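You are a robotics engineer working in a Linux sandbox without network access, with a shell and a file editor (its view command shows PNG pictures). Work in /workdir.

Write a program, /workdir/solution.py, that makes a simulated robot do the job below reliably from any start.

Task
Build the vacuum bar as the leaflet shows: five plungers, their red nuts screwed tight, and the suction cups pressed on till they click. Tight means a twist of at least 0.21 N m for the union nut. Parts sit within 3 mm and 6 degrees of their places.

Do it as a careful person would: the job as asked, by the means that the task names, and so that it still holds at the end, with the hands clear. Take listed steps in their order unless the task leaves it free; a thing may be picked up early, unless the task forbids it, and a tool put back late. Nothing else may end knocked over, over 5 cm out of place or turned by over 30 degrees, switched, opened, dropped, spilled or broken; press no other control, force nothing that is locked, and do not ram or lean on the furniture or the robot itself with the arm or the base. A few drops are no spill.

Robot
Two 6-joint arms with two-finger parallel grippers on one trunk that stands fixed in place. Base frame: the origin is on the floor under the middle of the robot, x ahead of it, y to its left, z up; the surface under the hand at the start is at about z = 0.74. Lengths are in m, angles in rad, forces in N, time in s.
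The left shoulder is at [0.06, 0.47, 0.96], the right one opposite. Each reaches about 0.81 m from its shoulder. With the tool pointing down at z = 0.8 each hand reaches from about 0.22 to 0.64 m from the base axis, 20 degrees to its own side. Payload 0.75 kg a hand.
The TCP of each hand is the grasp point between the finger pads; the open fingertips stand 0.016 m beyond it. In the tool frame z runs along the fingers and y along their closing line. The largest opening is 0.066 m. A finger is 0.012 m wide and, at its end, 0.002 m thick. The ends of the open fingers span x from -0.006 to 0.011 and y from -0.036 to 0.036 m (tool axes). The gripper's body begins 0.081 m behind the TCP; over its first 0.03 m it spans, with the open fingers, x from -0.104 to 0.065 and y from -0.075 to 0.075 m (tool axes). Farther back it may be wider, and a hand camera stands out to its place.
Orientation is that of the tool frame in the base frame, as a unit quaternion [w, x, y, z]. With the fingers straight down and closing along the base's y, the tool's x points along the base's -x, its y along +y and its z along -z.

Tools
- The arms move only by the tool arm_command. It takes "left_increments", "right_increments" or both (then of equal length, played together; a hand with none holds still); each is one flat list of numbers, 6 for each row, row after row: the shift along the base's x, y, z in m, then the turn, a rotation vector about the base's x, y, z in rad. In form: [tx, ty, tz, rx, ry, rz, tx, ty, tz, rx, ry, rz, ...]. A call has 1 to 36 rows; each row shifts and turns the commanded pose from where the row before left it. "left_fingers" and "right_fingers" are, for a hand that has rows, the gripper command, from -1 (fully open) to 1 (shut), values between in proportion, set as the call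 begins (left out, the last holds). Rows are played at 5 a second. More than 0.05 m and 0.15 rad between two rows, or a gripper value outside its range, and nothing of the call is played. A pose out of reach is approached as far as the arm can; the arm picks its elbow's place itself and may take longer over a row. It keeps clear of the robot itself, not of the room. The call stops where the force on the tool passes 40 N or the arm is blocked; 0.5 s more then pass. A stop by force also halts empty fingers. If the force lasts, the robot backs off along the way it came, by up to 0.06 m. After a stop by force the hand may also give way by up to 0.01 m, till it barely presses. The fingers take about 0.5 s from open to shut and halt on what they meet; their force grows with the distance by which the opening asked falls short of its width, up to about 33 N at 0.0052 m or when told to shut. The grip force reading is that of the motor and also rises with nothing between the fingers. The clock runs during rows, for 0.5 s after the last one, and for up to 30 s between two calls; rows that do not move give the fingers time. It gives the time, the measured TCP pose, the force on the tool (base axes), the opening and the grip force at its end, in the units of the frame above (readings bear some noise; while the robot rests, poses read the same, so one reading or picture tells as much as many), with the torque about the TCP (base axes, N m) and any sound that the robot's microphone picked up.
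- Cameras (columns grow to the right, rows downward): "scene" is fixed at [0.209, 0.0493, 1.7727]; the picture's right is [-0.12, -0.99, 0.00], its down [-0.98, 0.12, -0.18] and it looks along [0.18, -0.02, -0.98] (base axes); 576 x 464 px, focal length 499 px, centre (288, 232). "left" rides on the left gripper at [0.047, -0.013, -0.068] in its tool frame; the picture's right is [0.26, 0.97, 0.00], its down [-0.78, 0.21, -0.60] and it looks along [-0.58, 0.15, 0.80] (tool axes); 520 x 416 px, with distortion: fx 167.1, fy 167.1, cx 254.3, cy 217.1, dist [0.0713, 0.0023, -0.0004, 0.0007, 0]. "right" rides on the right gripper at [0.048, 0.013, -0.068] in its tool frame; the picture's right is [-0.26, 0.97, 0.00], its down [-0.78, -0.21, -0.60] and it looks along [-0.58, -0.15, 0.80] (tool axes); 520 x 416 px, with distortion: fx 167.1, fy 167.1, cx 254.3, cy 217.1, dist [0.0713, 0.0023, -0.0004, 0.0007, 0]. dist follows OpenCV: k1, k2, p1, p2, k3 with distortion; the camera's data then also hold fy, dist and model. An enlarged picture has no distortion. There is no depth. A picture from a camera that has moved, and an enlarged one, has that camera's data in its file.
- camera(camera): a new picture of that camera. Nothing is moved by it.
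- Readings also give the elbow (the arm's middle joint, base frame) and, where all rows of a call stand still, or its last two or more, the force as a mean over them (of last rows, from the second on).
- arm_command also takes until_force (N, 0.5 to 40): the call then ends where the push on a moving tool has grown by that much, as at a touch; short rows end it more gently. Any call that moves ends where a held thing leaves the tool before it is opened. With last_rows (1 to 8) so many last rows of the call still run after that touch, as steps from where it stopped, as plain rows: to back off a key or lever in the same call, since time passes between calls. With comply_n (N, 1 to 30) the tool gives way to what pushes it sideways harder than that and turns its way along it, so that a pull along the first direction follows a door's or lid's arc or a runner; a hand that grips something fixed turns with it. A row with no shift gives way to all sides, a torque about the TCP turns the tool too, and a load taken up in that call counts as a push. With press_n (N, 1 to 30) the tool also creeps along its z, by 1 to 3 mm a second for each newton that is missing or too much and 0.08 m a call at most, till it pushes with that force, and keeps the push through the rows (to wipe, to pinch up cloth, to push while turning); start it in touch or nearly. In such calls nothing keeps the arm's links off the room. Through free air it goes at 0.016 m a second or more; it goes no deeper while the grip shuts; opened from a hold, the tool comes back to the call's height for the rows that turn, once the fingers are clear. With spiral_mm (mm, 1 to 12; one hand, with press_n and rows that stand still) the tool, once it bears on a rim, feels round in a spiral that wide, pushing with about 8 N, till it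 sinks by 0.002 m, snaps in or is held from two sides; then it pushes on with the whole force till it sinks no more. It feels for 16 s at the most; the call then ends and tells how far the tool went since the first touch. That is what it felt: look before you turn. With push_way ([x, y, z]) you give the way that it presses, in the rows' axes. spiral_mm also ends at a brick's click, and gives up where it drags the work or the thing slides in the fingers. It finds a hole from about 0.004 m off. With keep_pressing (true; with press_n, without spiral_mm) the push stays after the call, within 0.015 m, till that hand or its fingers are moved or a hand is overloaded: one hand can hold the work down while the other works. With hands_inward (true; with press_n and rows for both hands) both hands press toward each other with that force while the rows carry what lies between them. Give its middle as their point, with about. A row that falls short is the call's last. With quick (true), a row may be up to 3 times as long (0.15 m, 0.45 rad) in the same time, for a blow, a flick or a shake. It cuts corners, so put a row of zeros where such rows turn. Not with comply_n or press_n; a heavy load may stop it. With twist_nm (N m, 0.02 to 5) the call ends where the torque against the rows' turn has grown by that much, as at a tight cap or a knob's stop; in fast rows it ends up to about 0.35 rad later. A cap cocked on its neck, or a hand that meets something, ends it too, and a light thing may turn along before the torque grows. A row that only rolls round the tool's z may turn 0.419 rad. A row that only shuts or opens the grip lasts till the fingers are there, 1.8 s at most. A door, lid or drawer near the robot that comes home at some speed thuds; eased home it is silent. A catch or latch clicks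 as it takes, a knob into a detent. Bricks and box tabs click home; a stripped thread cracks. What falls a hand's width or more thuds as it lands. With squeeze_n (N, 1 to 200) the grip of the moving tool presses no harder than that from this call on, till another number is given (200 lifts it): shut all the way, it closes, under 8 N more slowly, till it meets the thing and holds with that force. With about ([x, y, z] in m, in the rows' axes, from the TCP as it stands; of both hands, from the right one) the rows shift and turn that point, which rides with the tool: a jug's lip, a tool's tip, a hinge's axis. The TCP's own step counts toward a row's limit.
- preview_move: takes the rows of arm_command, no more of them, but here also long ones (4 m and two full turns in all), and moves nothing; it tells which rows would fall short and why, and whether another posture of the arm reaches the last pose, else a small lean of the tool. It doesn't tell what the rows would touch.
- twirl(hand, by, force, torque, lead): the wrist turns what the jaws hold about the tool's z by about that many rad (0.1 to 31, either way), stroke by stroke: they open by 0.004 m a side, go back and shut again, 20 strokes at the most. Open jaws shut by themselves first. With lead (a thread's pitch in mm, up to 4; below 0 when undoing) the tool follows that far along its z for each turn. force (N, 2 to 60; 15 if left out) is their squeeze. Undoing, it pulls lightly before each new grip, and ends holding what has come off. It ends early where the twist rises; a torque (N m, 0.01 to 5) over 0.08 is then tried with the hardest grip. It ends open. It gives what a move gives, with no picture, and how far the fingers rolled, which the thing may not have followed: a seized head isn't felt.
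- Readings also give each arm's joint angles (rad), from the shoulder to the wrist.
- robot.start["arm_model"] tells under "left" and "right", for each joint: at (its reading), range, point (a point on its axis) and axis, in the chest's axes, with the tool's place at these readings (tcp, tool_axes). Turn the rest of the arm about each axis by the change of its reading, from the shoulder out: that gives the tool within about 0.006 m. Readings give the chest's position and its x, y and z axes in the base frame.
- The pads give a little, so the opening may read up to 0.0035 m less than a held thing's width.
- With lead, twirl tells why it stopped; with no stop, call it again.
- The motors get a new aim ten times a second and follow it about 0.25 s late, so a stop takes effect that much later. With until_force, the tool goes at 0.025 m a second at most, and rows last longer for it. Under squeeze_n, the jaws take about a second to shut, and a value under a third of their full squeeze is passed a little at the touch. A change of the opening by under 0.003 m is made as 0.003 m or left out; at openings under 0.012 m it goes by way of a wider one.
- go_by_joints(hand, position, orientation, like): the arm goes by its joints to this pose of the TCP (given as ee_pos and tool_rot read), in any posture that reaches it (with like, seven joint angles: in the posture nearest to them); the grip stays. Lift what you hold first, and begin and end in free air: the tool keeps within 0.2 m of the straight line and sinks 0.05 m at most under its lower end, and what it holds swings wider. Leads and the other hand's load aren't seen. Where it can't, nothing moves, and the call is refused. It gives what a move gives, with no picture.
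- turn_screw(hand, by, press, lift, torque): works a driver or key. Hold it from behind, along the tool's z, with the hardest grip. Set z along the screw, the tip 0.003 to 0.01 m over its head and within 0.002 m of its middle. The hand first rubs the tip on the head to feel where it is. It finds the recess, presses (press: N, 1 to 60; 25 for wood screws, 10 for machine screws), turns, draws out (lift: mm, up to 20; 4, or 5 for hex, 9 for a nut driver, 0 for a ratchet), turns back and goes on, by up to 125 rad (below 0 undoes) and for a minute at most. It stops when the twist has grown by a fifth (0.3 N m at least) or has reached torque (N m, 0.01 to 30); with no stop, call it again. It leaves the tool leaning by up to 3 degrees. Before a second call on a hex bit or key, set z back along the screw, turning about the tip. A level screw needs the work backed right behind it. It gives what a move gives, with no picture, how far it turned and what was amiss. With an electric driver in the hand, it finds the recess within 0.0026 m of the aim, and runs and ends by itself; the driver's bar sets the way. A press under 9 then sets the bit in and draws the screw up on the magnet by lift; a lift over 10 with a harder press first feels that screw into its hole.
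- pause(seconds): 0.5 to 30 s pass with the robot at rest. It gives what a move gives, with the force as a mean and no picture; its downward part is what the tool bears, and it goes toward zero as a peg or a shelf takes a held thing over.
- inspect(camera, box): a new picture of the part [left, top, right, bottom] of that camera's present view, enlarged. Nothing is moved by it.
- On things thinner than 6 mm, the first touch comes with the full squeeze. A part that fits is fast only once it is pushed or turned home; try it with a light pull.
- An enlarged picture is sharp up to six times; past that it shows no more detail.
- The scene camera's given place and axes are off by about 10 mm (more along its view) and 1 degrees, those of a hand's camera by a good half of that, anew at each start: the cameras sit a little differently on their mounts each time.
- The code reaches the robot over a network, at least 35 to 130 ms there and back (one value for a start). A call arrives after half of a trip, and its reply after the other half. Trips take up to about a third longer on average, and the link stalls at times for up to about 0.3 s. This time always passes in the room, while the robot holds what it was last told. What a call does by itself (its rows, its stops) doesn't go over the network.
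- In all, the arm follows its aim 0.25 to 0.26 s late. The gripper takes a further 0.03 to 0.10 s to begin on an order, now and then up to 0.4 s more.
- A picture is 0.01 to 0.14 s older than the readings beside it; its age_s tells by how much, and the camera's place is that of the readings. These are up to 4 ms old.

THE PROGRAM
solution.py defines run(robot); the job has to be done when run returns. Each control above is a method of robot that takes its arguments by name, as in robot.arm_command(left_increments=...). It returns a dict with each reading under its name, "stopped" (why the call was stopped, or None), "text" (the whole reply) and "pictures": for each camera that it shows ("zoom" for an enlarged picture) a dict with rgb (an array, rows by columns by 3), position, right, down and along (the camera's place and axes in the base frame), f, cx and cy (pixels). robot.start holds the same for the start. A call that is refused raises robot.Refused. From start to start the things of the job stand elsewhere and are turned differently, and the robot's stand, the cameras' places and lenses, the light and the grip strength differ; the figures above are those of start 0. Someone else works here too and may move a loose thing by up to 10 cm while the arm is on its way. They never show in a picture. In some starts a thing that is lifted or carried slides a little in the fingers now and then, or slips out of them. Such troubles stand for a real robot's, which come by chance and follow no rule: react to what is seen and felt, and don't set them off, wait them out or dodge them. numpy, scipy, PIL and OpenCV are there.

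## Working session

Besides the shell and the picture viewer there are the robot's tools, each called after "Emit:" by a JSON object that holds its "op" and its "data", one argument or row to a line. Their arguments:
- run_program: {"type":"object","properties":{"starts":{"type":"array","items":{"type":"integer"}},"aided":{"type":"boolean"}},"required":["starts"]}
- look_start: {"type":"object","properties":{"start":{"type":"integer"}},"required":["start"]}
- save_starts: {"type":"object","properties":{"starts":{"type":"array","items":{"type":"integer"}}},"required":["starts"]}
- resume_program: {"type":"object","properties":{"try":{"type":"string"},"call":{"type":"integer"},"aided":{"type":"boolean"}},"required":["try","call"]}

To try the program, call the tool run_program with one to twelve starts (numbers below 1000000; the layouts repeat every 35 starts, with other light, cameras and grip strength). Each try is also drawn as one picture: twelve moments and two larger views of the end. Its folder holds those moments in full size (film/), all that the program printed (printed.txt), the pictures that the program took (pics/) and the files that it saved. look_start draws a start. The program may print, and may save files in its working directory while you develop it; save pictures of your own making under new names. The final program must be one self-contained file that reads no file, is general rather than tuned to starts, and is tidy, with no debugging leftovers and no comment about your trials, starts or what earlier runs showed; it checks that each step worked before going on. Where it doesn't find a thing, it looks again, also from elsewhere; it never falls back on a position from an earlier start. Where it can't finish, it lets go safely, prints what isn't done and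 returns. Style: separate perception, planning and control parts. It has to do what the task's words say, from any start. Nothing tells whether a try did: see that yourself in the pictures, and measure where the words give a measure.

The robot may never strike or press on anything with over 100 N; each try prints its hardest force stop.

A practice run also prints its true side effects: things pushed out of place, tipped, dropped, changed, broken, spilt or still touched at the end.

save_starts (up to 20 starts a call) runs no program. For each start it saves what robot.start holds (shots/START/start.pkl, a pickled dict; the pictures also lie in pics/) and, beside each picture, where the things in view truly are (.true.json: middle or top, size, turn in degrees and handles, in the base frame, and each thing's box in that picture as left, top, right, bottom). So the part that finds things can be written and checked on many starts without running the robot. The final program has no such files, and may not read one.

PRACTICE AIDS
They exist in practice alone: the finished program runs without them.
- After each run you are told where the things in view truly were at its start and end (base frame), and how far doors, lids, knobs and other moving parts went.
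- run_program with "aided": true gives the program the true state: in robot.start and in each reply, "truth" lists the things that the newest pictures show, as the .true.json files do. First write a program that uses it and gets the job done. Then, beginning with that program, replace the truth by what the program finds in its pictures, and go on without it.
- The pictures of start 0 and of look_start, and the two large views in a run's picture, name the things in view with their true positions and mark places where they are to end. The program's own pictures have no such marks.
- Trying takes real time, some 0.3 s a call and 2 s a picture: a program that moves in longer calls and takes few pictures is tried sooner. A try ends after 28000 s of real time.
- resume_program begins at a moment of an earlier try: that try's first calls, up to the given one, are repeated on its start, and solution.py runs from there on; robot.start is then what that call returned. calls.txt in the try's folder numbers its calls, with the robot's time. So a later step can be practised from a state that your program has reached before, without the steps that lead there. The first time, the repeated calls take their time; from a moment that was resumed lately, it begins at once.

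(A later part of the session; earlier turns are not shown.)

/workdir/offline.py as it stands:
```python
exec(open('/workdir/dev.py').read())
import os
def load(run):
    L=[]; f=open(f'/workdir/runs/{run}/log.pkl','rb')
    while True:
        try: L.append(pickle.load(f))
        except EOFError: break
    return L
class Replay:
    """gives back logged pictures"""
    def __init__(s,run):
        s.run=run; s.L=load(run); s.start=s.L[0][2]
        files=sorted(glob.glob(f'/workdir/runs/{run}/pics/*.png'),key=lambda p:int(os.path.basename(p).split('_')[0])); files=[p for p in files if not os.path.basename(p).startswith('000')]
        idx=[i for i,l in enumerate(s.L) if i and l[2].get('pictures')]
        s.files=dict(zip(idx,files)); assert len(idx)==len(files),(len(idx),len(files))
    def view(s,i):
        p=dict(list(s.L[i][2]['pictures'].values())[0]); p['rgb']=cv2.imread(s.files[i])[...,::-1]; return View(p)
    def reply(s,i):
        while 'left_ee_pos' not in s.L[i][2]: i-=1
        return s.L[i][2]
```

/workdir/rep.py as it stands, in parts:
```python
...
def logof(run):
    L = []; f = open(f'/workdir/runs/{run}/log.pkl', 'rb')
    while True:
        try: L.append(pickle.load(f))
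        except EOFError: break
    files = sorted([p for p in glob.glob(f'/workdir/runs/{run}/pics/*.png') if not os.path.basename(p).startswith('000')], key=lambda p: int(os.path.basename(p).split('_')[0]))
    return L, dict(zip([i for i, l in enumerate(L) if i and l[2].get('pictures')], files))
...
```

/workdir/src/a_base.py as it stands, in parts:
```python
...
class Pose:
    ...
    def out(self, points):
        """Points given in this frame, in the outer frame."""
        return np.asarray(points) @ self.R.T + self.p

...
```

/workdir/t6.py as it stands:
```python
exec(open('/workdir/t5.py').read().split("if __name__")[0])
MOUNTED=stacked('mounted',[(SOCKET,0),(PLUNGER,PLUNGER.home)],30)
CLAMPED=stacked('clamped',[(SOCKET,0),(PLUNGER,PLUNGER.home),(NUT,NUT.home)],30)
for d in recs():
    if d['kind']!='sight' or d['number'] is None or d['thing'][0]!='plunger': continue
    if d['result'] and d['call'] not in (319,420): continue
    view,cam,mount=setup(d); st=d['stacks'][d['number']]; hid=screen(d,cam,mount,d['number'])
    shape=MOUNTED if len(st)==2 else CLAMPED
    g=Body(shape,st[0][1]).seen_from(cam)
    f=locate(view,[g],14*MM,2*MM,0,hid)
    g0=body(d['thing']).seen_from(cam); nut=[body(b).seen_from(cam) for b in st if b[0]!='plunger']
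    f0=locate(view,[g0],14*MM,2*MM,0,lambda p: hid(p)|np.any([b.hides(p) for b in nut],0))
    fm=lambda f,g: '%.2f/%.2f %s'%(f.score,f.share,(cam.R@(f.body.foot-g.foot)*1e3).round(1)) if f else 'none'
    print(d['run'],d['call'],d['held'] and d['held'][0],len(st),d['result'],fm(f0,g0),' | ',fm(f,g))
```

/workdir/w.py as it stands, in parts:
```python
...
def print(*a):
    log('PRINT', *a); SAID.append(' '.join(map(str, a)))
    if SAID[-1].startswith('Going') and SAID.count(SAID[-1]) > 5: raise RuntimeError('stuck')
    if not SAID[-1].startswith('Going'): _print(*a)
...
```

```bash
cd /workdir && cat src/p_skills.py src/z_job.py
```

```text
# ======================================================================
# Control: the skills of one hand
# ======================================================================

class Worker:
    """One hand with its camera. Each skill checks its outcome, and raises Mishap if it failed."""
    FREE_TURN = 18.4  # radians: a little less than a nut turns before it bears on its seat
    ON_THREAD = NUT.home + 9 * MM  # a nut above this level is caught on the plunger
    SNUG, FIRM, TIGHT = 0.15, 0.27, 0.38  # N m as read, which includes the joint's friction
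    CUP_SQUEEZE = 12  # newtons, which leave a cup nearly round

    def __init__(self, robot, world, planner, name):
        self.world, self.planner, self.name = world, planner, name
        self.hand = Hand(robot, world, name)
        self.eye = Eye(robot, world, self.hand)
        self.side = self.hand.arm.side
        self.parked = False

    # ---- getting about

    def travel(self, goal, down=True, **options):
        """Goes up, across, and then, unless told not to, down to a pose."""
        hand, start = self.hand, self.hand.pose
        self.parked = False
        step = start.step_to(goal)
        if down and length(step[:2]) < 0.02 and length(step[3:]) < 0.1:
            hand.move(goal, **options)
            return
        route = self.planner.route(self.name, start, goal, hand.held)
        path = hand.line(start, hand.arm.pose(route[0])) + list(route[1:])
        hand.play(path + hand.line(hand.arm.pose(route[-1]), goal) * down, rest=1, **options)

    def rise(self):
        self.travel(self.hand.pose, down=False)

    def park(self):
        if not self.parked:
            self.travel(Pose([0.3, self.side * 0.52, 1.05], pointing(0, 0.2)))
            self.parked = True

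    def view_pose(self, x, y, azimuth, tilt, distance):
        """The pose that points at a spot of the table; y and the azimuth count toward the hand's own side."""
        R = pointing(self.side * azimuth * DEG, tilt * DEG)
        return self.hand.arm.within_reach(Pose([x, self.side * y, TABLE_Z] - distance * R[:, 2], R))

    # ---- taking and setting down

    def confirm(self, part):
        """Measures a loose part if it should show, and forgets it if it isn't there."""
        if self.eye.shows(part) and not self.eye.sight(part):
            self.world.loose.remove(part)
            raise Mishap(f"a {part.shape.name} isn't where it was")

    def seize(self, thing):
        """Shuts the fingers on a thing that is between them."""
        hand, shape = self.hand, thing.shape
        hand.grip(0, rest=6 if shape is CUP else 3, squeeze_n=self.CUP_SQUEEZE if shape is CUP else 200)
        if not -10 * MM < hand.gap - shape.grip_width < 2 * MM:
            self.world.unsettle(thing, 10 * MM)
            raise Mishap(f"the fingers missed a {shape.name}")

    def pick(self, part, lean):
        world, hand, shape = self.world, self.hand, part.shape

        def goal(height=0.0):
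            pose = hold_pose(grasp_of(shape, lean), world.body(part), closing)
            return above_table(pose, world.table_z).shifted(height * UP)

        closing = self.planner.closing(self.name, part, lean)
        self.travel(goal(), down=False, gap=shape.grip_width + FINGER_ROOM)
        self.eye.scan()
        self.confirm(part)
        closing = self.planner.closing(self.name, part, lean)
        self.travel(goal(16 * MM))
        self.confirm(part)
        hand.settle(goal(), 2 * MM)
        self.seize(part)
        hand.held = world.body(part).seen_from(hand.pose)
        world.loose.remove(part)
        self.rise()
        self.check_held()

    def holding(self):
        return self.hand.held is not None and self.hand.gap > self.hand.held.shape.grip_width / 2

    def check_grip(self):
        if not self.holding():
            raise Mishap(f"a {self.hand.held.shape.name} slipped out")

    def check_held(self):
        self.check_grip()
        self.eye.sight_held()

    def release(self):
        """Takes the load off the arm, and opens the fingers."""
        hand = self.hand
        hand.relax()
        hand.grip(min(hand.gap + FINGER_ROOM + 2 * MM, MAX_GAP), squeeze_n=200)
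        hand.held = None

    def set_down(self, rest):
        """Leaves the held part on the table as a given body."""
        hand = self.hand

        def goal(height):
            return above_table(hold_pose(hand.held, rest, closing), self.world.table_z).shifted(height * UP)

        closing = self.planner.closing(self.name, rest, lean_of(hand.held))
        self.travel(goal(15 * MM))
        self.check_held()
        hand.move(goal(-1.5 * MM), 4 * MM, push=0)
        left = hand.held.placed_by(hand.pose)
        self.release()
        part = self.world.add_part(Body(rest.shape, np.r_[left.foot[:2], rest.foot[2]], rest.axis), 3 * MM)
        self.rise()
        self.confirm(part)

    # ---- fitting

    def level(self, stack):
        """How high the held part's foot is above the bar."""
        return self.hand.pose.out(self.hand.held.foot)[2] - self.world.body(stack).foot[2]

    def fitting_pose(self, stack, closing, level):
        """The pose that has the held part on a stack's axis, its foot at a level."""
        held = self.hand.held
        return hold_pose(held, self.world.body(stack.bearing(held.shape, level)), closing)

    def line_up(self, stack, goal):
        """Brings the held part down to just above a stack, correcting by what the camera sees. False if it is off."""
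        top, seen = stack.shape.height, False
        for height in (13 * MM, 4 * MM):
            self.hand.move(goal(top + height), 0.01)
            self.check_grip()
            seen |= self.eye.sight_both(stack)
        if not seen:
            raise Mishap("lost sight of the socket")
        return self.hand.miss(goal(top), self.hand.held.foot) < 2.5 * MM

    def fit(self, stack):
        """Puts the held part on a stack."""
        fitting = stack.bearing(self.hand.held.shape)
        for _ in range(2):
            closing = self.planner.closing(self.name, fitting, lean_of(self.hand.held))
            goal = functools.partial(self.fitting_pose, stack, closing)
            self.travel(goal(stack.shape.height + 45 * MM))
            self.check_grip()
            if self.eye.sight_both(stack):
                break
            self.eye.scan()
        else:
            raise Mishap("the bar isn't where it was")
        lower = {PLUNGER: self.lower_plunger, NUT: self.lower_nut, CUP: self.lower_cup}[fitting.shape]
        for _ in range(6):
            if self.line_up(stack, goal):
                entered = lower(fitting, goal)
                self.world.unsettle(stack, 1 * MM)
                if entered:
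                    self.leave(fitting)
                    return
        raise Mishap(f"a {fitting.shape.name} wouldn't go on")

    def leave(self, fitting):
        """Lets go of a part on its stack, and looks how it sits."""
        self.check_grip()
        self.release()
        fitting.stack.parts.append(fitting)
        self.check_top(fitting.stack)
        self.rise()

    def lower_plunger(self, fitting, goal):
        stack = fitting.stack
        self.hand.move(goal(SOCKET.height - 8 * MM), 3 * MM, push=0)
        if self.level(stack) > SOCKET.height - 4 * MM:
            return False
        self.hand.move(goal(PLUNGER.home), 5 * MM, push=1)
        return self.level(stack) < PLUNGER.home + 5 * MM

    def lower_nut(self, fitting, goal):
        """Passes the plunger's tip, centres the nut once more for the sleeve, and goes on down to the thread."""
        hand, stack, top = self.hand, fitting.stack, fitting.stack.shape.height
        hand.move(goal(top - 13 * MM), 5 * MM, push=0)
        if self.level(stack) > top - 10.5 * MM:
            return False
        self.eye.sight_both(stack)
        hand.move(goal(top - 26 * MM), 3 * MM, push=0)
        if self.level(stack) > top - 22 * MM:
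            return False
        fitting.level = NUT.home + 4.5 * MM
        hand.move(goal(fitting.level), 6 * MM, push=0)
        return self.level(stack) < fitting.level + 4 * MM

    def lower_cup(self, fitting, goal):
        top = fitting.stack.shape.height
        self.hand.move(goal(top - 6 * MM), 2 * MM, push=0)
        return self.level(fitting.stack) < top - 1.8 * MM and self.press_cup(fitting, goal)

    def press_cup(self, fitting, goal):
        """Pushes straight down, harder step by step, till the cup snaps home."""
        hand = self.hand
        hand.grip(0, rest=2, squeeze_n=200)
        for force in range(6, 28, 3):
            hand.move(goal(CUP.home), push=force)
            if hand.heard("snap", "click"):
                fitting.fast = True
                return True
        hand.relax()
        hand.grip(0, squeeze_n=self.CUP_SQUEEZE)
        return False

    def sight_top(self, stack):
        """Looks at the part that tops a stack, and notes whether it is home. False if it isn't seen."""
        top = stack.parts[-1]
        if top.shape is PLUNGER:
            top.fast = self.eye.sight(stack)
            return top.fast
        if not self.eye.sight_top(stack, self.ON_THREAD if top.turned else PLUNGER.height):
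            return False
        if top.shape is CUP:
            top.fast = top.level < CUP.home + (3 if top.fast else 1.5) * MM
        return True

    def check_top(self, stack):
        """Makes sure of the part that tops a stack. If the stack shows without it, it is struck out."""
        for again in (False, True):
            if again:
                self.hand.move(self.hand.pose.shifted(45 * MM * UP))
                self.eye.scan()
            if self.sight_top(stack):
                return
        top = stack.parts.pop()
        if top.turned or top.fast or not self.eye.sight(stack):
            stack.parts.append(top)
        raise Mishap(f"a {top.shape.name} isn't seen on its socket")

    def refit(self, fitting, lean):
        """Takes hold of a part that hasn't gone home on its stack, and fits it again."""
        hand, stack, shape = self.hand, fitting.stack, fitting.shape

        def goal(height=0.0):
            return hold_pose(grasp_of(shape, lean), self.world.body(fitting), closing).shifted(height * UP)

        closing = self.planner.closing(self.name, fitting, lean)
        self.travel(goal(20 * MM), gap=shape.grip_width + FINGER_ROOM)
        self.check_top(stack)
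        if not fitting.fast and (shape is not NUT or fitting.level > self.ON_THREAD):
            hand.settle(goal(), 1.5 * MM)
            self.seize(fitting)
            hand.held = self.world.body(stack.parts.pop()).seen_from(hand.pose)
            if shape is CUP and self.press_cup(fitting, functools.partial(self.fitting_pose, stack, closing)):
                self.leave(fitting)
            else:
                self.fit(stack)

    # ---- screwing

    def tighten(self, nut, grasp, closings):
        """Screws a nut down, stroke by stroke, till it is tight."""
        hand, stack, gap = self.hand, nut.stack, NUT.grip_width + FINGER_ROOM - 2 * MM
        first, last = closings[0], closings[-1]

        def goal(closing):
            return hold_pose(grasp, self.world.body(nut), closing)

        self.travel(goal(first).shifted(12 * MM * UP), gap=gap)
        twists = []  # those felt since the nut bears on its seat
        while not nut.fast:
            self.check_top(stack)
            if nut.level > self.ON_THREAD or nut.turned > 2 * self.FREE_TURN:
                nut.turned = 0.0
                raise Mishap("a nut doesn't go down its thread")
            hand.settle(goal(first), 1.5 * MM)
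            self.seize(nut)
            nut.fast = self.stroke(nut, first - last, twists, abs(lean_of(grasp)) < DEG)
            hand.relax()
            hand.grip(gap)
            self.world.unsettle(stack, 2 * MM)
            self.check_top(stack)
            if not nut.fast:
                closing = (first + last) / 2 + wrap(azimuth_of(hand.pose.R[:, 1]) - (first + last) / 2)
                hand.settle(goal(closing), 2.5 * MM)
                self.turn(nut, closing - first, abs(lean_of(grasp)) < DEG)
        nut.level = NUT.home
        self.rise()

    def turn(self, nut, angle, upright, gripping=False):
        """Turns the hand clockwise about a nut. False if the twist stopped it."""
        if upright:
            return self.hand.roll(angle, **({"twist_nm": 0.4} if gripping and angle > 0.5 else {}))
        return self.hand.swivel(self.world.body(nut).foot, angle, push=0 if gripping else None)

    def stroke(self, nut, arc, twists, upright):
        """Turns the gripped nut by up to an arc: briskly while it is free, then step by step. True once it is tight."""
        while arc > 0.03:
            small = (0.07 if twists else 0.3) if upright else 0.15
            step = min(max(self.FREE_TURN - nut.turned, small), arc)
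            if not self.turn(nut, step, upright, gripping=True):
                nut.turned = self.FREE_TURN
                return False
            arc, nut.turned = arc - step, nut.turned + step
            twists.append(self.hand.twist)
            if nut.turned < self.FREE_TURN or np.mean(twists[-3:]) < self.SNUG:
                twists.clear()
            if self.tight(twists) if upright else nut.turned > 20.8 or len(twists) > 1 and np.mean(twists[-2:]) > 0.5:
                return True
        return False

    def tight(self, twists):
        """Whether the twist has got high enough, or stays as high as the fingers can make it."""
        return (len(twists) > 1 and np.mean(twists[-2:]) > self.TIGHT
                or len(twists) > 11 and np.mean(twists[-10:]) > self.FIRM)

    # ---- after a mishap

    def get_clear(self):
        """Lets go of anything that is fixed, and lifts the hand."""
        if not self.holding():
            self.hand.held = None
            if self.hand.gap < NUT.grip_width + 3 * MM and not self.parked:
                self.release()
        if not self.parked:
            self.rise()

    def look_on(self, stack):
        """Looks whether a lost part has fallen on a stack."""
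        if stack.wanted and self.eye.shows(stack):
            stack.parts.append(stack.bearing(stack.wanted))
            if not self.sight_top(stack):
                stack.parts.pop()


# ======================================================================
# The job
# ======================================================================

class Job:
    """Follows the leaflet: all plungers, then all nuts, then all cups."""
    # (x, y, azimuth, tilt, distance) for either hand: the first ones for the survey, the others for searching
    VIEWS = [(0.53, 0.1, 0, 25, 0.32), (0.36, 0.1, -30, 10, 0.25), (0.62, 0.12, -35, 30, 0.27),
             (0.6, 0.33, -60, 25, 0.25), (0.38, 0.35, 30, 10, 0.25)]
    SEARCH_VIEWS = [(0.55, 0.5, 0, 10, 0.24), (0.42, 0.5, -70, 15, 0.24), (0.28, 0.28, -50, 0, 0.24),
                    (0.45, 0.25, 60, 0, 0.24), (0.3, 0.0, -90, 15, 0.24), (0.5, -0.05, -50, 35, 0.26),
                    (0.68, 0.25, -20, 30, 0.26), (0.5, 0.42, 80, 10, 0.24)]
    MISHAPS_ALLOWED = 30

    def __init__(self, robot):
        self.world = World({name: Arm(robot.start, name) for name in HANDS})
        self.planner = Planner(self.world)
        self.workers = {name: Worker(robot, self.world, self.planner, name) for name in HANDS}
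        self.target = None  # the stack that the last part was meant for
        self.mishaps = 0

    def use(self, name):
        """The worker of that name, with the other one out of its way."""
        for worker in self.workers.values():
            if worker.name != name:
                worker.park()
        return self.workers[name]

    def survey(self):
        for name in HANDS:
            worker = self.use(name)
            for number, view in enumerate(self.VIEWS):
                worker.travel(worker.view_pose(*view))
                if number == 0:
                    worker.eye.calibrate()
                worker.eye.scan()

    def search(self, found):
        """Looks from one place after another, the nearest first, till a test is passed."""
        for worker in sorted(self.workers.values(), key=lambda worker: worker.parked):
            views = [worker.view_pose(*view) for view in self.VIEWS + self.SEARCH_VIEWS]
            if not worker.parked and not found():
                worker.eye.scan()
            while views and not found():
                self.use(worker.name)
                worker.travel(views.pop(np.argmin([length(view.p - worker.hand.pose.p) for view in views])))
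                worker.eye.scan()
        return found()

    def step(self):
        """Does the next thing that is to be done. False if nothing is left."""
        world = self.world
        if not self.search(lambda: world.bar_sure) and not world.bar_known:
            raise Unfinished("the bar isn't to be seen")
        for stack in world.stacks:
            if stack.parts and not stack.parts[-1].fast:
                self.secure(stack.parts[-1])
                return True
        for shape in ORDER:
            stacks = [stack for stack in world.stacks if stack.wanted is shape]
            if stacks:
                self.carry(shape, stacks)
                return True
        return False

    def secure(self, fitting):
        """Brings home a part that is on its stack."""
        if fitting.shape is NUT and fitting.level < Worker.ON_THREAD:
            name, grasp, closings = self.planner.strokes(fitting)
            self.use(name).tighten(fitting, grasp, closings)
        else:
            name, lean = self.planner.regrasp(fitting)
            self.use(name).refit(fitting, lean)

    def carry(self, shape, stacks):
        if not self.search(lambda: not self.world.missing(shape)) and not self.world.parts(shape):
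            raise Unfinished(f"a {shape.name} isn't to be seen")
        bare = not any(stack.parts for stack in self.world.stacks)
        name, lean, part, target = bare and self.planner.early_move() or self.planner.next_move(shape, stacks)
        worker = self.use(name)
        worker.pick(part, lean)
        if isinstance(target, Fitting):
            self.target = target
            worker.fit(target.stack)
        else:
            worker.set_down(target)
        self.target = None

    def recover(self):
        """Gets both hands clear and empty."""
        for worker in self.workers.values():
            worker.get_clear()
            if worker.hand.held:
                worker.set_down(self.planner.nearest_rest(worker.name, worker.hand.held))
            elif self.target and self.target.stack.wanted is self.target.shape and not worker.parked:
                worker.look_on(self.target.stack)
        self.target, self.world.bar_sure = None, False

    def build(self):
        self.survey()
        troubled = False
        while True:
            try:
                if troubled:
                    self.recover()
                troubled = False
                if not self.step():
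                    return
                self.planner.unrest /= 2
            except Mishap as mishap:
                print("Going on after:", mishap)
                troubled = True
                self.mishaps += 1
                self.planner.unrest += 1
                if self.mishaps > self.MISHAPS_ALLOWED:
                    raise Unfinished(mishap)

    def finish(self):
        self.recover()
        for worker in self.workers.values():
            worker.park()


def run(robot):
    job = Job(robot)
    try:
        job.build()
    except Unfinished as reason:
        print("Not done:", reason)
    job.finish()
```

```bash
cd /workdir && cat harness.py w.py ed.py py && cat tmp/t6.py tmp/t10.py && ls runs | head -80 && df -h . | tail -1
```

```text
# ---------------- development harness ----------------
import pickle, time, traceback, os, sys
np.set_printoptions(precision=1, suppress=True, linewidth=220, formatter={'float': lambda v: '%.1f' % v})
_LOG = open('out.txt', 'w')
CALLS = [0]
def log(*a):
    _LOG.write('[%d] ' % CALLS[0] + ' '.join(('%.2f' % v if isinstance(v, float) else str(v)) for v in a) + '\n'); _LOG.flush()
class Spy:
    def __init__(s, robot):
        s.robot = robot; s.start = robot.start; s.Refused = robot.Refused; s.f = open('log.pkl', 'wb'); s.truth = robot.start.get('truth')
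        pickle.dump(('start', {}, robot.start), s.f)
    def __getattr__(s, name):
        if name.startswith('__'): raise AttributeError(name)
        def call(**kw):
            r = getattr(s.robot, name)(**kw); CALLS[0] += 1
            q = dict(r); q['pictures'] = {c: {k: v for k, v in p.items() if k != 'rgb'} for c, p in r.get('pictures', {}).items()}
            pickle.dump((name, kw, q), s.f); s.f.flush()
            if r.get('truth'): s.truth = r['truth']
            return r
        return call
def overlay(view, bodies, hidden=None, size=300, text=''):
    px = [Outline(view, b, hidden).pixels for b in bodies]; A = np.vstack(px)
    if not len(A): return
    c = (A.min(0) + A.max(0)) / 2; r = (A.max(0) - A.min(0)).max() * 0.65 + 8
    s = size / 2 / r; M = np.array([[-s, 0, size / 2 + s * c[0]], [0, -s, size / 2 + s * c[1]]])
    im = cv2.warpAffine((255 * (view.rgb[..., ::-1] / 255.) ** 0.75).astype(np.uint8), M, (size, size), flags=cv2.INTER_CUBIC)
    for p in -A * s + M[:, 2]: cv2.circle(im, tuple(np.round(p * 16).astype(int)), 10, (255, 0, 255), -1, cv2.LINE_AA, 4)
    cv2.putText(im, text, (2, 12), 0, 0.42, (0, 255, 255), 1, cv2.LINE_AA)
    return im
_locate = locate
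_N = [0]
def locate(view, guesses, reach, depth_spread, lean_spread=0.0, hidden=None, **kw):
    fit = _locate(view, guesses, reach, depth_spread, lean_spread, hidden, **kw)
    if fit is not None and view.f > 200:
        _N[0] += 1
        im = overlay(view, [fit.body], hidden, text='%d %s %.2f %.2f' % (CALLS[0], fit.body.shape.name, fit.score, fit.share))
        if im is not None: cv2.imwrite('fit_%04d_%04d.jpg' % (CALLS[0], _N[0]), im)
    return fit
def show(hand, tag='', goal=None):
    r = hand.reply; P = hand.pose
    e = '' if goal is None else 'miss %s %s' % (P.step_to(goal)[:3] * 1000, P.step_to(goal)[3:] / DEG)
    log(tag, hand.name[0], 'p', P.p * 1000, e, 'F', hand.reading('contact_force'), 'Tz %.2f' % (hand.reading('wrist_torque') @ P.R[:, 2]), 'gap %.1f' % (hand.gap * 1000), 'gf', r[hand.name + '_finger_force'], r['stopped'] or '', *[k + '=' + str(v) for k, v in r.items() if not k.startswith(('left_', 'right_', 'chest', 'pictures', 'text', 'stopped', 'truth', 'left joints', 'right joints', 'arm_model'))])
class _Keep(pickle.Pickler):
    def persistent_id(s, o):
        if isinstance(o, Spy): return 'robot'
        if isinstance(o, Shape): return o.name
    def reducer_override(s, o):
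        if isinstance(o, type) and globals().get(o.__name__) is o and o.__module__ == __name__: return (eval, ('__import__("builtins").SOL[%r]' % o.__name__,))
        return NotImplemented
def checkpoint(obj, tag):
    with open('state_%d.pkl' % CALLS[0], 'wb') as f: _Keep(f).dump((CALLS[0], obj))
    log('CHECKPOINT', tag)
def restore(path, robot):
    import builtins; builtins.SOL = globals()
    u = pickle.Unpickler(open(path, 'rb'))
    class U(pickle.Unpickler):
        def persistent_load(s, k): return robot if k == 'robot' else {x.name: x for x in (PLUNGER, NUT, CUP, SOCKET)}[k]
    CALLS[0], obj = U(open(path, 'rb')).load()
    return obj
def guarded(f):
    def run(robot):
        try: f(Spy(robot))
        except Exception: log('CRASH', traceback.format_exc()); print('crash')
    return run
# ---------------- logging wrapper ----------------
def _fmt(v):
    if isinstance(v, Part): return 'Part(%s)' % v.shape.name
    if isinstance(v, Fitting): return 'Fit(%s,%d,%.1f)' % (v.shape.name, v.stack.number, v.level * 1000)
    if isinstance(v, Stack): return 'Stack(%d,%d)' % (v.number, len(v.parts))
    if isinstance(v, Body): return 'Body(%s,%s,%s)' % (v.shape.name, v.foot * 1000, (v.axis / DEG).round(1))
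    if isinstance(v, Shape): return v.name
    if isinstance(v, Pose): return 'Pose(%s)' % (v.p * 1000)
    if isinstance(v, (float, np.floating)): return '%.4g' % v
    if isinstance(v, (tuple, list)): return '(' + ','.join(_fmt(x) for x in v[:6]) + ')'
    if isinstance(v, np.ndarray): return 'arr%s' % (v.shape,) if v.size > 6 else str(v.round(3).tolist())
    if callable(v) or isinstance(v, (View, Fit)): return '.'
    return str(v)
DEPTH = [0]
def trace(cls, name, before=True, after=None):
    f = getattr(cls, name)
    @functools.wraps(f)
    def g(self, *a, **k):
        who = getattr(self, 'name', None) or getattr(getattr(self, 'hand', None), 'name', ' ')
        head = ' ' * DEPTH[0] + who[0] + '.' + name + _fmt(a)
        if before: log(head); DEPTH[0] += 1
        try: r = f(self, *a, **k)
        finally:
            if before: DEPTH[0] -= 1
        if not before or r is not None or after: log(head if not before else ' ' * DEPTH[0] + name, '->', _fmt(r), after(self, r, *a) if after else '')
        return r
    setattr(cls, name, g)
for _n in [n for n in vars(Worker) if n[0] != '_' and callable(getattr(Worker, n)) and n not in ('view_pose', 'holding', 'level', 'travel', 'rise', 'confirm', 'check_held', 'check_grip', 'tight', 'fitting_pose', 'turn', 'check_top', 'sight_top', 'seize', 'release', 'leave', 'park')]: trace(Worker, _n)
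for _n in ('next_move', 'early_move', 'strokes', 'regrasp'): trace(Planner, _n, False)
trace(Job, 'recover', False)
def _held(s, r, *a):
    h = s.hand.held
    return 'pinch %s axis %s' % ((h.point(h.shape.grip_height) - PINCH) * 1000, np.array([lean_of(h), h.axis[1]]) / DEG) + ' ' + SCORE[0] if h else ''
def _world(s, r, *a):
    w = s.world
    return '%s bar %s %s off %s tz %.1f' % (''.join(p.shape.name[0] for p in w.loose), w.state[w.bar] * [1000, 1000, 1 / DEG], w.bar_sure, w.offsets(s.hand.name) / DEG, w.table_z * 1000)
trace(Eye, 'sight_held', False, _held)
trace(Eye, 'scan', False, _world)
trace(Eye, 'calibrate', False, lambda s, r: s.world.state[s.world.slots[s.hand.name][12:15]] * 1000)
trace(Eye, 'adopt', False, lambda s, r, *a: _fmt(s.world.body(s.world.loose[-1])) + ' %.2f' % a[0].score)
trace(Eye, 'sight_top', False, lambda s, r, st, *a: '%s tilt %.1f %s bar %s' % (_fmt(st.parts[-1]), st.parts[-1].tilt / DEG, ' '.join(SCORE[2::-1]), s.world.state[s.world.bar] * [1000, 1000, 1 / DEG]))
_believable = Eye.believable
SCORE = ['']
def believable(self, fit, *a):
    SCORE[:] = ['%.2f/%.2f' % (fit.score, fit.share) if fit else 'nofit'] + SCORE[:2]
    return _believable(self, fit, *a)
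Eye.believable = believable
_sight = Eye.sight
def sight(self, thing, *a, **k):
    b = self.world.body(thing).foot - self.hand.pose.out(PINCH)
    r = _sight(self, thing, *a, **k)
    log(' ' * DEPTH[0] + 'sight', _fmt(thing), r, SCORE[0], 'rel', (self.world.body(thing).foot - self.hand.pose.out(PINCH)) * 1000, 'chg', (self.world.body(thing).foot - self.hand.pose.out(PINCH) - b) * 1000)
    return r
Eye.sight = sight
_play = Hand.play
GOAL = [None]
def play(self, path, *a, **k):
    GOAL[0] = self.arm.pose(path[-1])
    return _play(self, path, *a, **k)
Hand.play = play
_command = Hand.command
def command(self, rows, gap=None, **o):
    _command(self, rows, gap, **o); r = self.reply; P = self.pose
    e = '' if GOAL[0] is None else 'e %s' % ((P.out(PINCH) - GOAL[0].out(PINCH)) @ about_z(self.angles[0]) * 1000); GOAL[0] = None
    log(' ' * DEPTH[0] + '.', self.name[0], 't%.0f n%d' % (r['t'], len(rows)), 'p', P.out(PINCH) * 1000, e, 'az %.0f' % (azimuth_of(P.R[:, 1]) / DEG), 'F', self.reading('contact_force'), 'T %.2f gap %.1f' % (self.twist, self.gap * 1000), r['stopped'] or '', r.get('heard') or '', 'REACH' if 'out of reach' in r['text'] else '', ' '.join('%s=%s' % kv for kv in o.items()))
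Hand.command = command
_step = Job.step
def step(self):
    checkpoint(self, 't %.0f %s' % (max(w.hand.reply['t'] for w in self.workers.values()), [len(s.parts) for s in self.world.stacks]))
    return _step(self)
Job.step = step
_print = print
SAID = []
def print(*a):
    log('PRINT', *a); SAID.append(' '.join(map(str, a)))
    if SAID[-1].startswith('Going') and SAID.count(SAID[-1]) > 5: raise RuntimeError('stuck')
    if not SAID[-1].startswith('Going'): _print(*a)
_run = run
RESUME = None
def _go(robot):
    if RESUME:
        job = restore(RESUME, robot)
        Job.survey = lambda self: None
        Job.__new__ = lambda cls, *a: job
        Job.__init__ = lambda self, *a: None
    _run(robot)
    log('END'); _print(len(SAID), 'mishaps')
run = guarded(_go)
def sub(f, a, b, n=1):
    import glob
    f=glob.glob('/workdir/src/'+f+'_*.py')[0] if len(f)==1 else f
    s=open(f).read(); assert s.count(a)==n, (f,a,s.count(a)); open(f,'w').write(s.replace(a,b))
#!/bin/sh
cd /workdir; OMP_NUM_THREADS=1 PYTHONPATH=/workdir:$PYTHONPATH exec python3 "$@"
from rep import *
for run in sys.argv[1:]:
    L,_=logof(run); row=[]
    for i,(n,k,r) in enumerate(L):
        if 'snap' in str(r.get('heard','')):
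            h='left' if 'left_increments' in k else 'right'; p=np.array(r[h+'_ee_pos']); out=[]
            for j in range(i-12,len(L)):
                T=L[j][2].get('truth') or []
                if not L[j][2].get('pictures'): continue
                c=[t for t in T if t['name']=='suction cup' and t['centre'][2]>.84 and np.hypot(*(t['centre']-p)[:2])<.035]
                pl=[t for t in T if t['name']=='spring plunger' and np.hypot(*(t['centre']-p)[:2])<.035]
                if c and j>i: out.append('%d:t%s z%.0f'%(j,c[0].get('tilt'),c[0]['centre'][2]*1000)+(' d%s'%((np.array(c[0]['centre'])-pl[0]['centre'])[:2]*1000).round() if pl else ''))
            print(run[-1],i,out[:1],out[1:2],out[-1:])
import re,sys,numpy as np
for run in sys.argv[1:]:
    L=open(f'runs/{run}/out.txt').read().split('\n')
    for k,l in enumerate(L):
        if 'sight_held' in l: lean=re.search(r'axis \[(\S+)',l)[1]
        if re.search(r'[lr]\.press_cup\(',l):
            es=[re.search(r' e \[(.*?)\]',L[k-1])]; j=k+2
            while 'press_cup ->' not in L[j] and j<k+14: es.append(re.search(r' e \[(.*?)\]',L[j])); j+=1
            print(run[-1],l.split()[1][0],lean,re.search(r'az (\S+)',L[k+1])[1],' '.join('%.0f,%.0f,%.0f'%tuple(float(x) for x in e[1].split()) for e in es if e),L[j].split()[-1])
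002_start0
003_start0
004_start0
004_start12
004_start4
005_start0
006_start4
007_start0
008_start0
008_start3
008_start4
008_start9
009_start0
009_start3
010_start0
011_start0
012_start0
013_start0
014_start0
014_start7
015_start0
016_start0
016_start3
016_start4
016_start9
017_start0
017_start1
017_start2
017_start3
017_start5
017_start6
017_start7
017_start9
018_start2
018_start39
018_start43
018_start45
018_start46
018_start47
018_start48
018_start49
018_start50
018_start51
018_start52
018_start53
/dev/vda        252G  7.1G   75G   9% /
```

```bash
cd /workdir && cat snap.py an_cup.py an_nut3.py showpic.py t_plan.py
```

```text
# light snapshots of an Eye's situation, independent of the source version
import numpy as np
def snap(eye, kind, args, call):
    w, h = eye.world, eye.hand
    B = lambda b: b and (b.shape.name, b.foot.copy(), b.axis.copy(), b.squash.copy())
    def ref(t):
        if t in w.loose: return ('loose', w.loose.index(t))
        if t in w.stacks: return ('stack', t.number)
        return t if isinstance(t, float) else None
    return dict(version=5 if hasattr(w, 'BIAS') else 4, kind=kind, call=call, hand=h.name, reply={k: v for k, v in h.reply.items() if k.startswith(h.name)}, held=B(h.held), state=w.state.copy(), cover=w.cover.astype(np.float64).copy(),
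                known=w.bar_known, loose=[(p.shape.name, p.slots.copy(), np.array(p.axis)) for p in w.loose], stacks=[[(f.shape.name, f.level, f.turned, f.fast) for f in s.parts] for s in w.stacks], args=[ref(a) for a in args])
def revive(G, F, d, job=None):
    job = job or G['Job'](F); w = job.world; S = {s.name: s for s in G['ORDER']}
    w.state, w.cover, w.bar_known = d['state'].copy(), d['cover'].copy(), d['known']; w.bar_sure = w.bar_known
    w.loose = [G['Part'](S[n], s, a) for n, s, a in d['loose']]; w.floor_views = []
    if d.get('version', 4) == 4 and hasattr(G['World'], 'BIAS'):
        at = [12] * 6 + [36] * 6
        w.state = np.insert(w.state, at, 0); w.cover = np.insert(np.insert(w.cover, at, 0, 0), at, 0, 1)
        for p in w.loose: p.slots = p.slots + 12
    for s, parts in zip(w.stacks, d['stacks']):
        s.parts = []
        for n, level, turned, fast in parts:
            s.parts.append(s.bearing(S[n], level)); s.parts[-1].turned, s.parts[-1].fast = turned, fast
    k = job.workers[d['hand']]; k.hand.reply = d['reply']; k.hand.held = d['held'] and G['Body'](S[d['held'][0]], *d['held'][1:])
    args = [w.loose[a[1]] if isinstance(a, tuple) and a[0] == 'loose' else w.stacks[a[1]] if isinstance(a, tuple) else a for a in d['args']]
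    return job, k, args

class Serve:
    """A robot that serves one logged picture for any request."""
    def __init__(s, F): s.F = F; s.start = F.start; s.i = 0
    def camera(s, **k): return s.F.reply(s.i)
    def inspect(s, **k):
        r = s.F.reply(s.i)
        if 'zoom' not in r['pictures']: raise StopIteration
        return r
def draw(G, view, bodies, hidden=None, size=400, text='', box=None, colours=((255,0,255),(0,255,255),(255,255,0))):
    import cv2
    px = [G['Outline'](view, b, hidden).pixels for b in bodies]; A = np.vstack(px)
    if not len(A): return np.zeros((size, size, 3), np.uint8)
    c = (A.min(0) + A.max(0)) / 2; r = (A.max(0) - A.min(0)).max() * 0.65 + 8
    s = size / 2 / r; M = np.array([[-s, 0, size / 2 + s * c[0]], [0, -s, size / 2 + s * c[1]]])
    im = cv2.warpAffine((255 * (view.rgb[..., ::-1] / 255.) ** 0.75).astype(np.uint8), M, (size, size), flags=cv2.INTER_CUBIC)
    for k, P in enumerate(px):
        for p in -P * s + M[:, 2]: cv2.circle(im, tuple(np.round(p * 16).astype(int)), 10, colours[k % len(colours)], -1, cv2.LINE_AA, 4)
    cv2.putText(im, text, (2, 12), 0, 0.42, (0, 255, 255), 1, cv2.LINE_AA)
    return im
from rep import *
import re
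for run in sys.argv[1:]:
    L,_=logof(run); lines=open(f'runs/{run}/out.txt').read().split('\n'); print(run); row=''
    for k,l in enumerate(lines):
        m=re.match(r'\[(\d+)\]\s+(.*)',l)
        if not m: continue
        i,s=int(m[1]),m[2]
        if re.match(r'[lr]\.fit\(Stack\(\d,2',s): print(row); row='  %d %s:'%(i,s[0])
        if re.match(r'[lr]\.lower_cup',s):
            e=[float(x) for x in re.search(r' e \[(.*?)\]',lines[k+1])[1].split()]
            p=[float(x) for x in re.search(r'p \[(.*?)\]',[x for x in lines[k-6:k] if ' . ' in x][-1])[1].split()]
            T=L[i][2].get('truth') or []
            c=[t for t in T if t['name']=='suction cup' and t['centre'][2]>.84 and np.hypot(t['centre'][0]-p[0]/1000,t['centre'][1]-p[1]/1000)<.03]
            pl=[t for t in T if t['name']=='spring plunger' and np.hypot(t['centre'][0]-p[0]/1000,t['centre'][1]-p[1]/1000)<.03]
            tr='(%d,%d,t%d)'%(*((np.array(c[0]['centre'])-pl[0]['centre'])[:2]*1000).round(),c[0]['tilt']) if c and pl else ''
            row+=' %s%.1f'%(tr,e[2]-6)
        if re.match(r'[lr]\.press_cup',s): row+='P'; n0=i
        if s.startswith('press_cup ->'): row+='%s%d'%(s[13],i-n0-1)
    print(row)
exec(open('/workdir/offline.py').read())
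import sys,re
for run in sys.argv[1:]:
  L=load(run); lines=open(f'runs/{run}/out.txt').read().split('\n'); cur=None; print(run)
  def truth_at(js,p):
    for j in js:
        if j>=len(L): continue
        T=(L[j][2].get('truth') or []) if L[j][2].get('pictures') else []
        n=[t for t in T if t['name']=='union nut' and np.hypot(*(np.array(t['centre'][:2])-p[:2]))<.03 and t['centre'][2]>.79]
        if n: return n[0]
  for l in lines:
    m=re.match(r'\[(\d+)\]\s+(.*)',l)
    if not m: continue
    i,s=int(m[1]),m[2]
    if '.strokes(' in s: head=re.search(r'nut,(\d)',s)[1]+' '+re.search(r'-> \((\w)',s)[1]+' lean %d'%round(-float(re.search(r'\],\[(\S+)',s)[1])); tot=0; mv=[]; first=None; cnt=0
    if re.match(r'[lr]\.stroke\(',s): cur=[]; i0=i
    elif cur is not None and s.startswith('. '):
        p=np.array([float(x) for x in re.search(r'p \[(.*?)\]',s)[1].split()])/1000
        cur.append((re.search(r'T (\S+)',s)[1],re.search(r'gap (\S+)',s)[1]))
    elif cur is not None and s.startswith('stroke ->'):
        a=truth_at(range(i0,i0-9,-1),p); n=truth_at(range(i,i+9),p)
        if a and n:
            first=first or a; mv.append((np.subtract(n['centre'],a['centre'])[:2]*1000).round().astype(int))
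            if 'True' in s: print('  ',head,'past',(first['yaw']-n['yaw']+180)%360-180,'moved',(np.subtract(n['centre'],first['centre'])[:2]*1000).round(),'|',' '.join('%d:%s'%(float(c[0])*100,c[1][1:]) for c in (prev[-4:]+[('9.99','--')]+cur)[-13:]))
        prev=cur; cur=None
from rep import *
import mont
# showpic.py cols scale run:call ...
ims=[]; cache={}
for a in sys.argv[3:]:
    if ':' in a: run,a=a.split(':')
    if run not in cache: cache[run]=logof(run)[1]
    im=cv2.imread(cache[run][int(a)]); cv2.putText(im,a,(4,22),0,.8,(0,255,255),2); ims.append(im)
mont.mont(ims,'tmp/m.png',int(sys.argv[1]),float(sys.argv[2]))
exec(open('/workdir/dev.py').read())
import sys
names = {'spring plunger': PLUNGER, 'union nut': NUT, 'suction cup': CUP}
def make(n):
    start = pickle.load(open(f'shots/{n}/start.pkl','rb'))
    world = World({name: Arm(start, name) for name in HANDS})
    things = json.load(open(f'shots/{n}/pics/000_scene.true.json'))['things']
    for t in things:
        if t['name']=='vacuum bar':
            world.reset(world.bar, [t['centre'][0], t['centre'][1], (t['yaw']%180)*DEG], [.001]*3); world.bar_known=True
        elif t['name'] in names:
            s=names[t['name']]
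            if t['tilt']>45:
                axis,level=s.on_side(t['yaw']*DEG); b=Body(s,np.r_[t['centre'][:2],.74+level]-axis*s.height/2*[1,1,0],axis)
            else: b=Body(s,np.r_[t['centre'][:2],.74])
            world.add_part(b,.001)
    return world
def ground(cls, world):
    along, beyond, _ = np.moveaxis(world.bar_frame().into(cls.grid(0)) * [1, -1, 1], -1, 0)
    g=cls.grid(0)
    heights=np.where((g[...,0]<.22)|(g[...,0]>.8)|(np.abs(g[...,1])>.6),cls.FLAT_THINGS,-1.)
    heights[(np.abs(np.abs(along) - 151 * MM) < 16 * MM) & (np.abs(beyond) < 46 * MM)] = cls.FLAT_THINGS
    heights[(np.abs(along) < 185 * MM) & (np.abs(beyond) < 21 * MM)] = BAR_TOP
    return heights.astype(np.float32)
Obstacles.ground=classmethod(ground)
if __name__=='__main__':
  for n in map(int,sys.argv[1:]):
    world=make(n); planner=Planner(world); out=[]; t0=time.process_time(); tmax=0
    try:
      for count,shape in enumerate((PLUNGER,NUT,CUP),1):
        for k in range(14):
            stacks=[s for s in world.stacks if s.wanted is shape]
            if not stacks: break
            t=time.process_time()
            name,lean,part,target=not any(s.parts for s in world.stacks) and planner.early_move() or planner.next_move(shape,stacks); tmax=max(tmax,time.process_time()-t)
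            c0=planner.closing(name,part,lean)
            world.loose.remove(part)
            if isinstance(target,Fitting):
                c1=planner.closing(name,target,lean)
                target.stack.parts.append(target); s=f"{name[0]}{lean/DEG:.0f}>{target.stack.number}"
                if shape is NUT:
                    nm,g,cl=planner.strokes(target); s+=f'[{nm[0]}{lean_of(g)/DEG:.0f}:{(cl[0]-cl[-1])/DEG:.0f}]'
            else:
                world.add_part(target,.001); s=f'{name[0]}{lean/DEG:.0f}>T{"L" if target.lying else ""}{target.shape.name[0]}'
            out.append(s)
        out.append('|')
    except Mishap as e: out.append('MISHAP '+str(e))
    print(n,world.state[world.bar]*[1,1,1/DEG],' '.join(out),'cpu %.1f max %.1f'%(time.process_time()-t0,tmax),flush=True)
```

```bash
cd /workdir && ./py tmp/t6.py 017_start0 017_start1 017_start3 017_start9 017_start5 017_start6 017_start7; ./py tmp/t10.py 017_start0 017_start1 017_start3 017_start9; cat rep.py
```

```text
0 534 ['537:t1 z853 d[0. 0.]'] ['540:t1 z853 d[0. 0.]'] ['702:t1 z853 d[0. 0.]']
0 560 ['563:t10 z853 d[0. 2.]'] ['566:t10 z853 d[0. 2.]'] ['702:t7 z853 d[0. 1.]']
0 599 ['602:t2 z853 d[0. 1.]'] ['605:t2 z853 d[0. 1.]'] ['702:t2 z853 d[0. 1.]']
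0 674 ['677:t1 z853 d[ 1. -1.]'] ['680:t1 z853 d[ 1. -1.]'] ['702:t1 z853']
0 699 ['702:t2 z853 d[0. 0.]'] [] ['702:t2 z853 d[0. 0.]']
1 586 ['589:t2 z853 d[0. 0.]'] ['592:t2 z853 d[0. 0.]'] ['734:t1 z853 d[0. 0.]']
1 614 ['617:t3 z853 d[0. 0.]'] ['620:t3 z853 d[0. 0.]'] ['734:t2 z853 d[0. 0.]']
1 647 ['650:t3 z853 d[0. 0.]'] ['653:t3 z853 d[0. 0.]'] ['734:t2 z853 d[0. 0.]']
1 686 ['689:t7 z853 d[1. 0.]'] ['691:t7 z853 d[1. 0.]'] ['734:t6 z853 d[1. 0.]']
1 731 ['734:t3 z853 d[1. 0.]'] [] ['734:t3 z853 d[1. 0.]']
3 855 ['858:t1 z852 d[0. 0.]'] ['862:t1 z852 d[0. 0.]'] ['1098:t0 z852 d[0. 0.]']
3 896 ['899:t2 z853 d[0. 0.]'] ['901:t2 z853 d[0. 0.]'] ['1098:t1 z853 d[0. 0.]']
3 922 ['925:t5 z853 d[1. 0.]'] ['928:t5 z853 d[1. 0.]'] ['1098:t3 z853 d[ 0. -1.]']
3 972 ['975:t1 z853 d[1. 0.]'] ['978:t1 z853 d[1. 0.]'] ['1098:t1 z853 d[1. 0.]']
3 1095 ['1098:t1 z852 d[0. 0.]'] [] ['1098:t1 z852 d[0. 0.]']
9 879 ['882:t4 z853 d[0. 0.]'] ['885:t4 z853 d[0. 0.]'] ['1063:t3 z853']
9 982 ['985:t2 z853 d[-1.  0.]'] ['987:t2 z853 d[-1.  0.]'] ['1063:t2 z853 d[-1.  0.]']
9 1009 ['1012:t1 z852 d[0. 0.]'] ['1014:t1 z852 d[0. 0.]'] ['1063:t0 z852 d[0. 0.]']
9 1037 ['1040:t0 z852 d[1. 0.]'] ['1043:t0 z852 d[1. 0.]'] ['1063:t0 z852 d[1. 0.]']
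9 1060 ['1063:t5 z853 d[ 1. -1.]'] [] ['1063:t5 z853 d[ 1. -1.]']
5 720 ['723:t4 z853 d[0. 0.]'] ['726:t4 z853 d[0. 0.]'] ['1036:t3 z853 d[0. 0.]']
5 957 ['960:t4 z853 d[0. 0.]'] ['962:t4 z853 d[0. 0.]'] ['1036:t3 z853 d[0. 0.]']
5 993 ['996:t5 z853 d[1. 0.]'] ['999:t5 z853 d[1. 0.]'] ['1036:t5 z853 d[1. 0.]']
6 590 ['593:t1 z853 d[0. 0.]'] ['596:t1 z853 d[0. 0.]'] ['983:t1 z853 d[0. 0.]']
6 648 ['651:t4 z853 d[0. 0.]'] ['655:t4 z853 d[0. 0.]'] ['983:t2 z853 d[0. 0.]']
6 733 ['736:t5 z853 d[0. 0.]'] ['740:t5 z853 d[0. 0.]'] ['983:t3 z853 d[0. 0.]']
6 967 ['970:t1 z852 d[0. 0.]'] ['973:t1 z852 d[0. 0.]'] ['983:t1 z852 d[0. 0.]']
0 r 14.5 140 2,-0,4 2,0,5 2,0,4 -0,0,-0 True
0 r 0.1 -170 3,3,3 2,2,4 2,2,3 2,2,3 2,2,3 2,2,-0 True
0 r 36.6 125 1,1,4 2,1,5 1,1,3 -0,1,-1 True
0 l 9.8 55 1,0,4 0,0,4 1,0,4 1,0,0 True
0 l 24.0 45 2,1,4 2,-0,4 2,0,4 -0,0,0 True
1 r 4.6 150 1,-0,4 1,-0,4 1,-0,-0 True
1 r -0.2 130 0,1,4 0,-0,4 0,-0,0 True
1 r 26.3 145 -0,-0,4 -0,-0,4 -1,-1,4 -0,-1,3 -2,-1,-1 True
1 r 19.6 125 4,0,3 5,-0,4 5,-0,4 5,0,4 3,0,3 1,0,-0 True
1 l 46.8 55 1,-0,4 1,-0,4 -0,-0,-0 True
3 r 34.9 135 2,0,4 1,1,4 -0,-0,4 -2,0,-1 True
3 l 46.5 50 1,0,4 1,-0,6 -0,-0,4 -2,-0,-1 True
3 l 10.6 55 1,-0,4 1,-1,5 0,-0,1 True
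3 l 27.0 65 2,-1,4 2,-1,4 1,-1,4 1,-0,2 0,-0,-0 True
3 l 31.7 70 2,0,3 3,-0,4 2,-0,4 -1,-0,-0 True
9 r 25.2 130 1,-1,4 1,-0,3 -0,-1,3 -2,-1,-2 True
9 r 50.6 130 0,1,4 1,-0,7 0,0,5 -2,-0,0 True
9 r 51.2 126 0,0,4 1,-0,6 0,1,4 -1,2,-0 True
9 l 24.0 40 1,-1,4 1,0,3 2,-0,4 0,-0,-0 True
9 l 4.7 50 1,-0,3 1,-1,3 1,-0,-0 True
# replay(run, srcdir) -> namespace; Fake robot that serves logged replies (pictures are re-cut if the zoom box differs)
import sys, glob, pickle, os, numpy as np, cv2
np.set_printoptions(precision=1, suppress=True, linewidth=220)
class Stop(Exception): pass
def source(srcdir='src'):
    G = {'__name__': 'sol'}
    exec(compile(''.join(open(f).read() for f in sorted(glob.glob('/workdir/' + srcdir + '/[a-z]_*.py'))), 'sol', 'exec'), G); return G
def logof(run):
    L = []; f = open(f'/workdir/runs/{run}/log.pkl', 'rb')
    while True:
        try: L.append(pickle.load(f))
        except EOFError: break
    files = sorted([p for p in glob.glob(f'/workdir/runs/{run}/pics/*.png') if not os.path.basename(p).startswith('000')], key=lambda p: int(os.path.basename(p).split('_')[0]))
    return L, dict(zip([i for i, l in enumerate(L) if i and l[2].get('pictures')], files))
class Fake:
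    class Refused(Exception): pass
    def __init__(s, run, upto=10**6):
        s.L, s.files = logof(run); s.start = s.L[0][2]; s.i = 0; s.upto = upto
    def reply(s, i):
        r = s.L[i][2]
        if r.get('pictures'): r = dict(r); r['pictures'] = {c: dict(p, rgb=cv2.imread(s.files[i])[..., ::-1]) for c, p in r['pictures'].items()}
        return r
    def __getattr__(s, name):
        def call(**kw):
            if s.i + 1 >= min(len(s.L), s.upto): raise Stop
            s.i += 1
            n, k, r = s.L[s.i]
            if n != name or (n == 'inspect' and np.abs(np.subtract(k['box'], kw['box'])).max() > 3): print('DIVERGED', s.i, n, name); raise Stop
            return s.reply(s.i)
        return call
def upto(run, n, srcdir='tmp/src_v4'):
    G = source(srcdir); F = Fake(run, n + 1); job = G['Job'](F); G['print'] = lambda *a: None
    try: job.build()
    except Stop: pass
    return G, F, job
def truth(F, i, name=None):
    return [t for t in F.L[i][2].get('truth') or [] if name in (None, t['name'])]
```

```bash
cd /workdir && cat > tmp/t11.py <<'E'
from rep import *
for run in sys.argv[1:]:
    L,_=logof(run); row=[]
    for i,(n,k,r) in enumerate(L):
        if 'snap' in str(r.get('heard','')):
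            h='left' if 'left_increments' in k else 'right'; p=np.array(r[h+'_ee_pos']); out=[]; last=None; t=r['t']; t0=t
            for j in range(i-12,len(L)):
                T=L[j][2].get('truth') or []; t=L[j][2].get('t',t)
                if not L[j][2].get('pictures'): continue
                c=[x for x in T if x['name']=='suction cup' and x['centre'][2]>.84 and np.hypot(*(x['centre']-p)[:2])<.035]
                pl=[x for x in T if x['name']=='spring plunger' and np.hypot(*(x['centre']-p)[:2])<.035]
                if c:
                    v=(c[0]['tilt'],)
                    if v!=last: out.append('%d@%.0fs:%s/%s'%(j-i,t-t0,c[0]['tilt'],pl[0]['tilt'] if pl else '-'))
                    last=v
            if max(int(o.split(':')[1].split('/')[0]) for o in out if o[0]!='-')>=4: print(run[-1],i,' '.join(out))
E
./py tmp/t11.py 017_start0 017_start1 017_start3 017_start9 017_start5 017_start6
```

```text
0 560 -11@-16s:0/0 -7@-12s:1/0 3@3s:10/0 19@33s:9/0 34@56s:8/0 80@118s:7/0
1 686 -11@-12s:1/0 -9@-11s:7/0 -7@-8s:1/0 3@2s:7/0 30@42s:6/0
3 922 -8@-13s:0/0 3@2s:5/0 32@50s:4/0 156@245s:3/0
9 879 -9@-15s:0/0 -7@-12s:1/0 -5@-9s:0/0 3@3s:4/0 106@142s:3/0Traceback (most recent call last):
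  File "/workdir/tmp/t11.py", line 16, in <module>
    if max(int(o.split(':')[1].split('/')[0]) for o in out if o[0]!='-')>=4: print(run[-1],i,' '.join(out))
       ~~~^^^^^^^^^^^^^^^^^^^^^^^^^^^^^^^^^^^^^^^^^^^^^^^^^^^^^^^^^^^^^^
ValueError: max() iterable argument is empty
```

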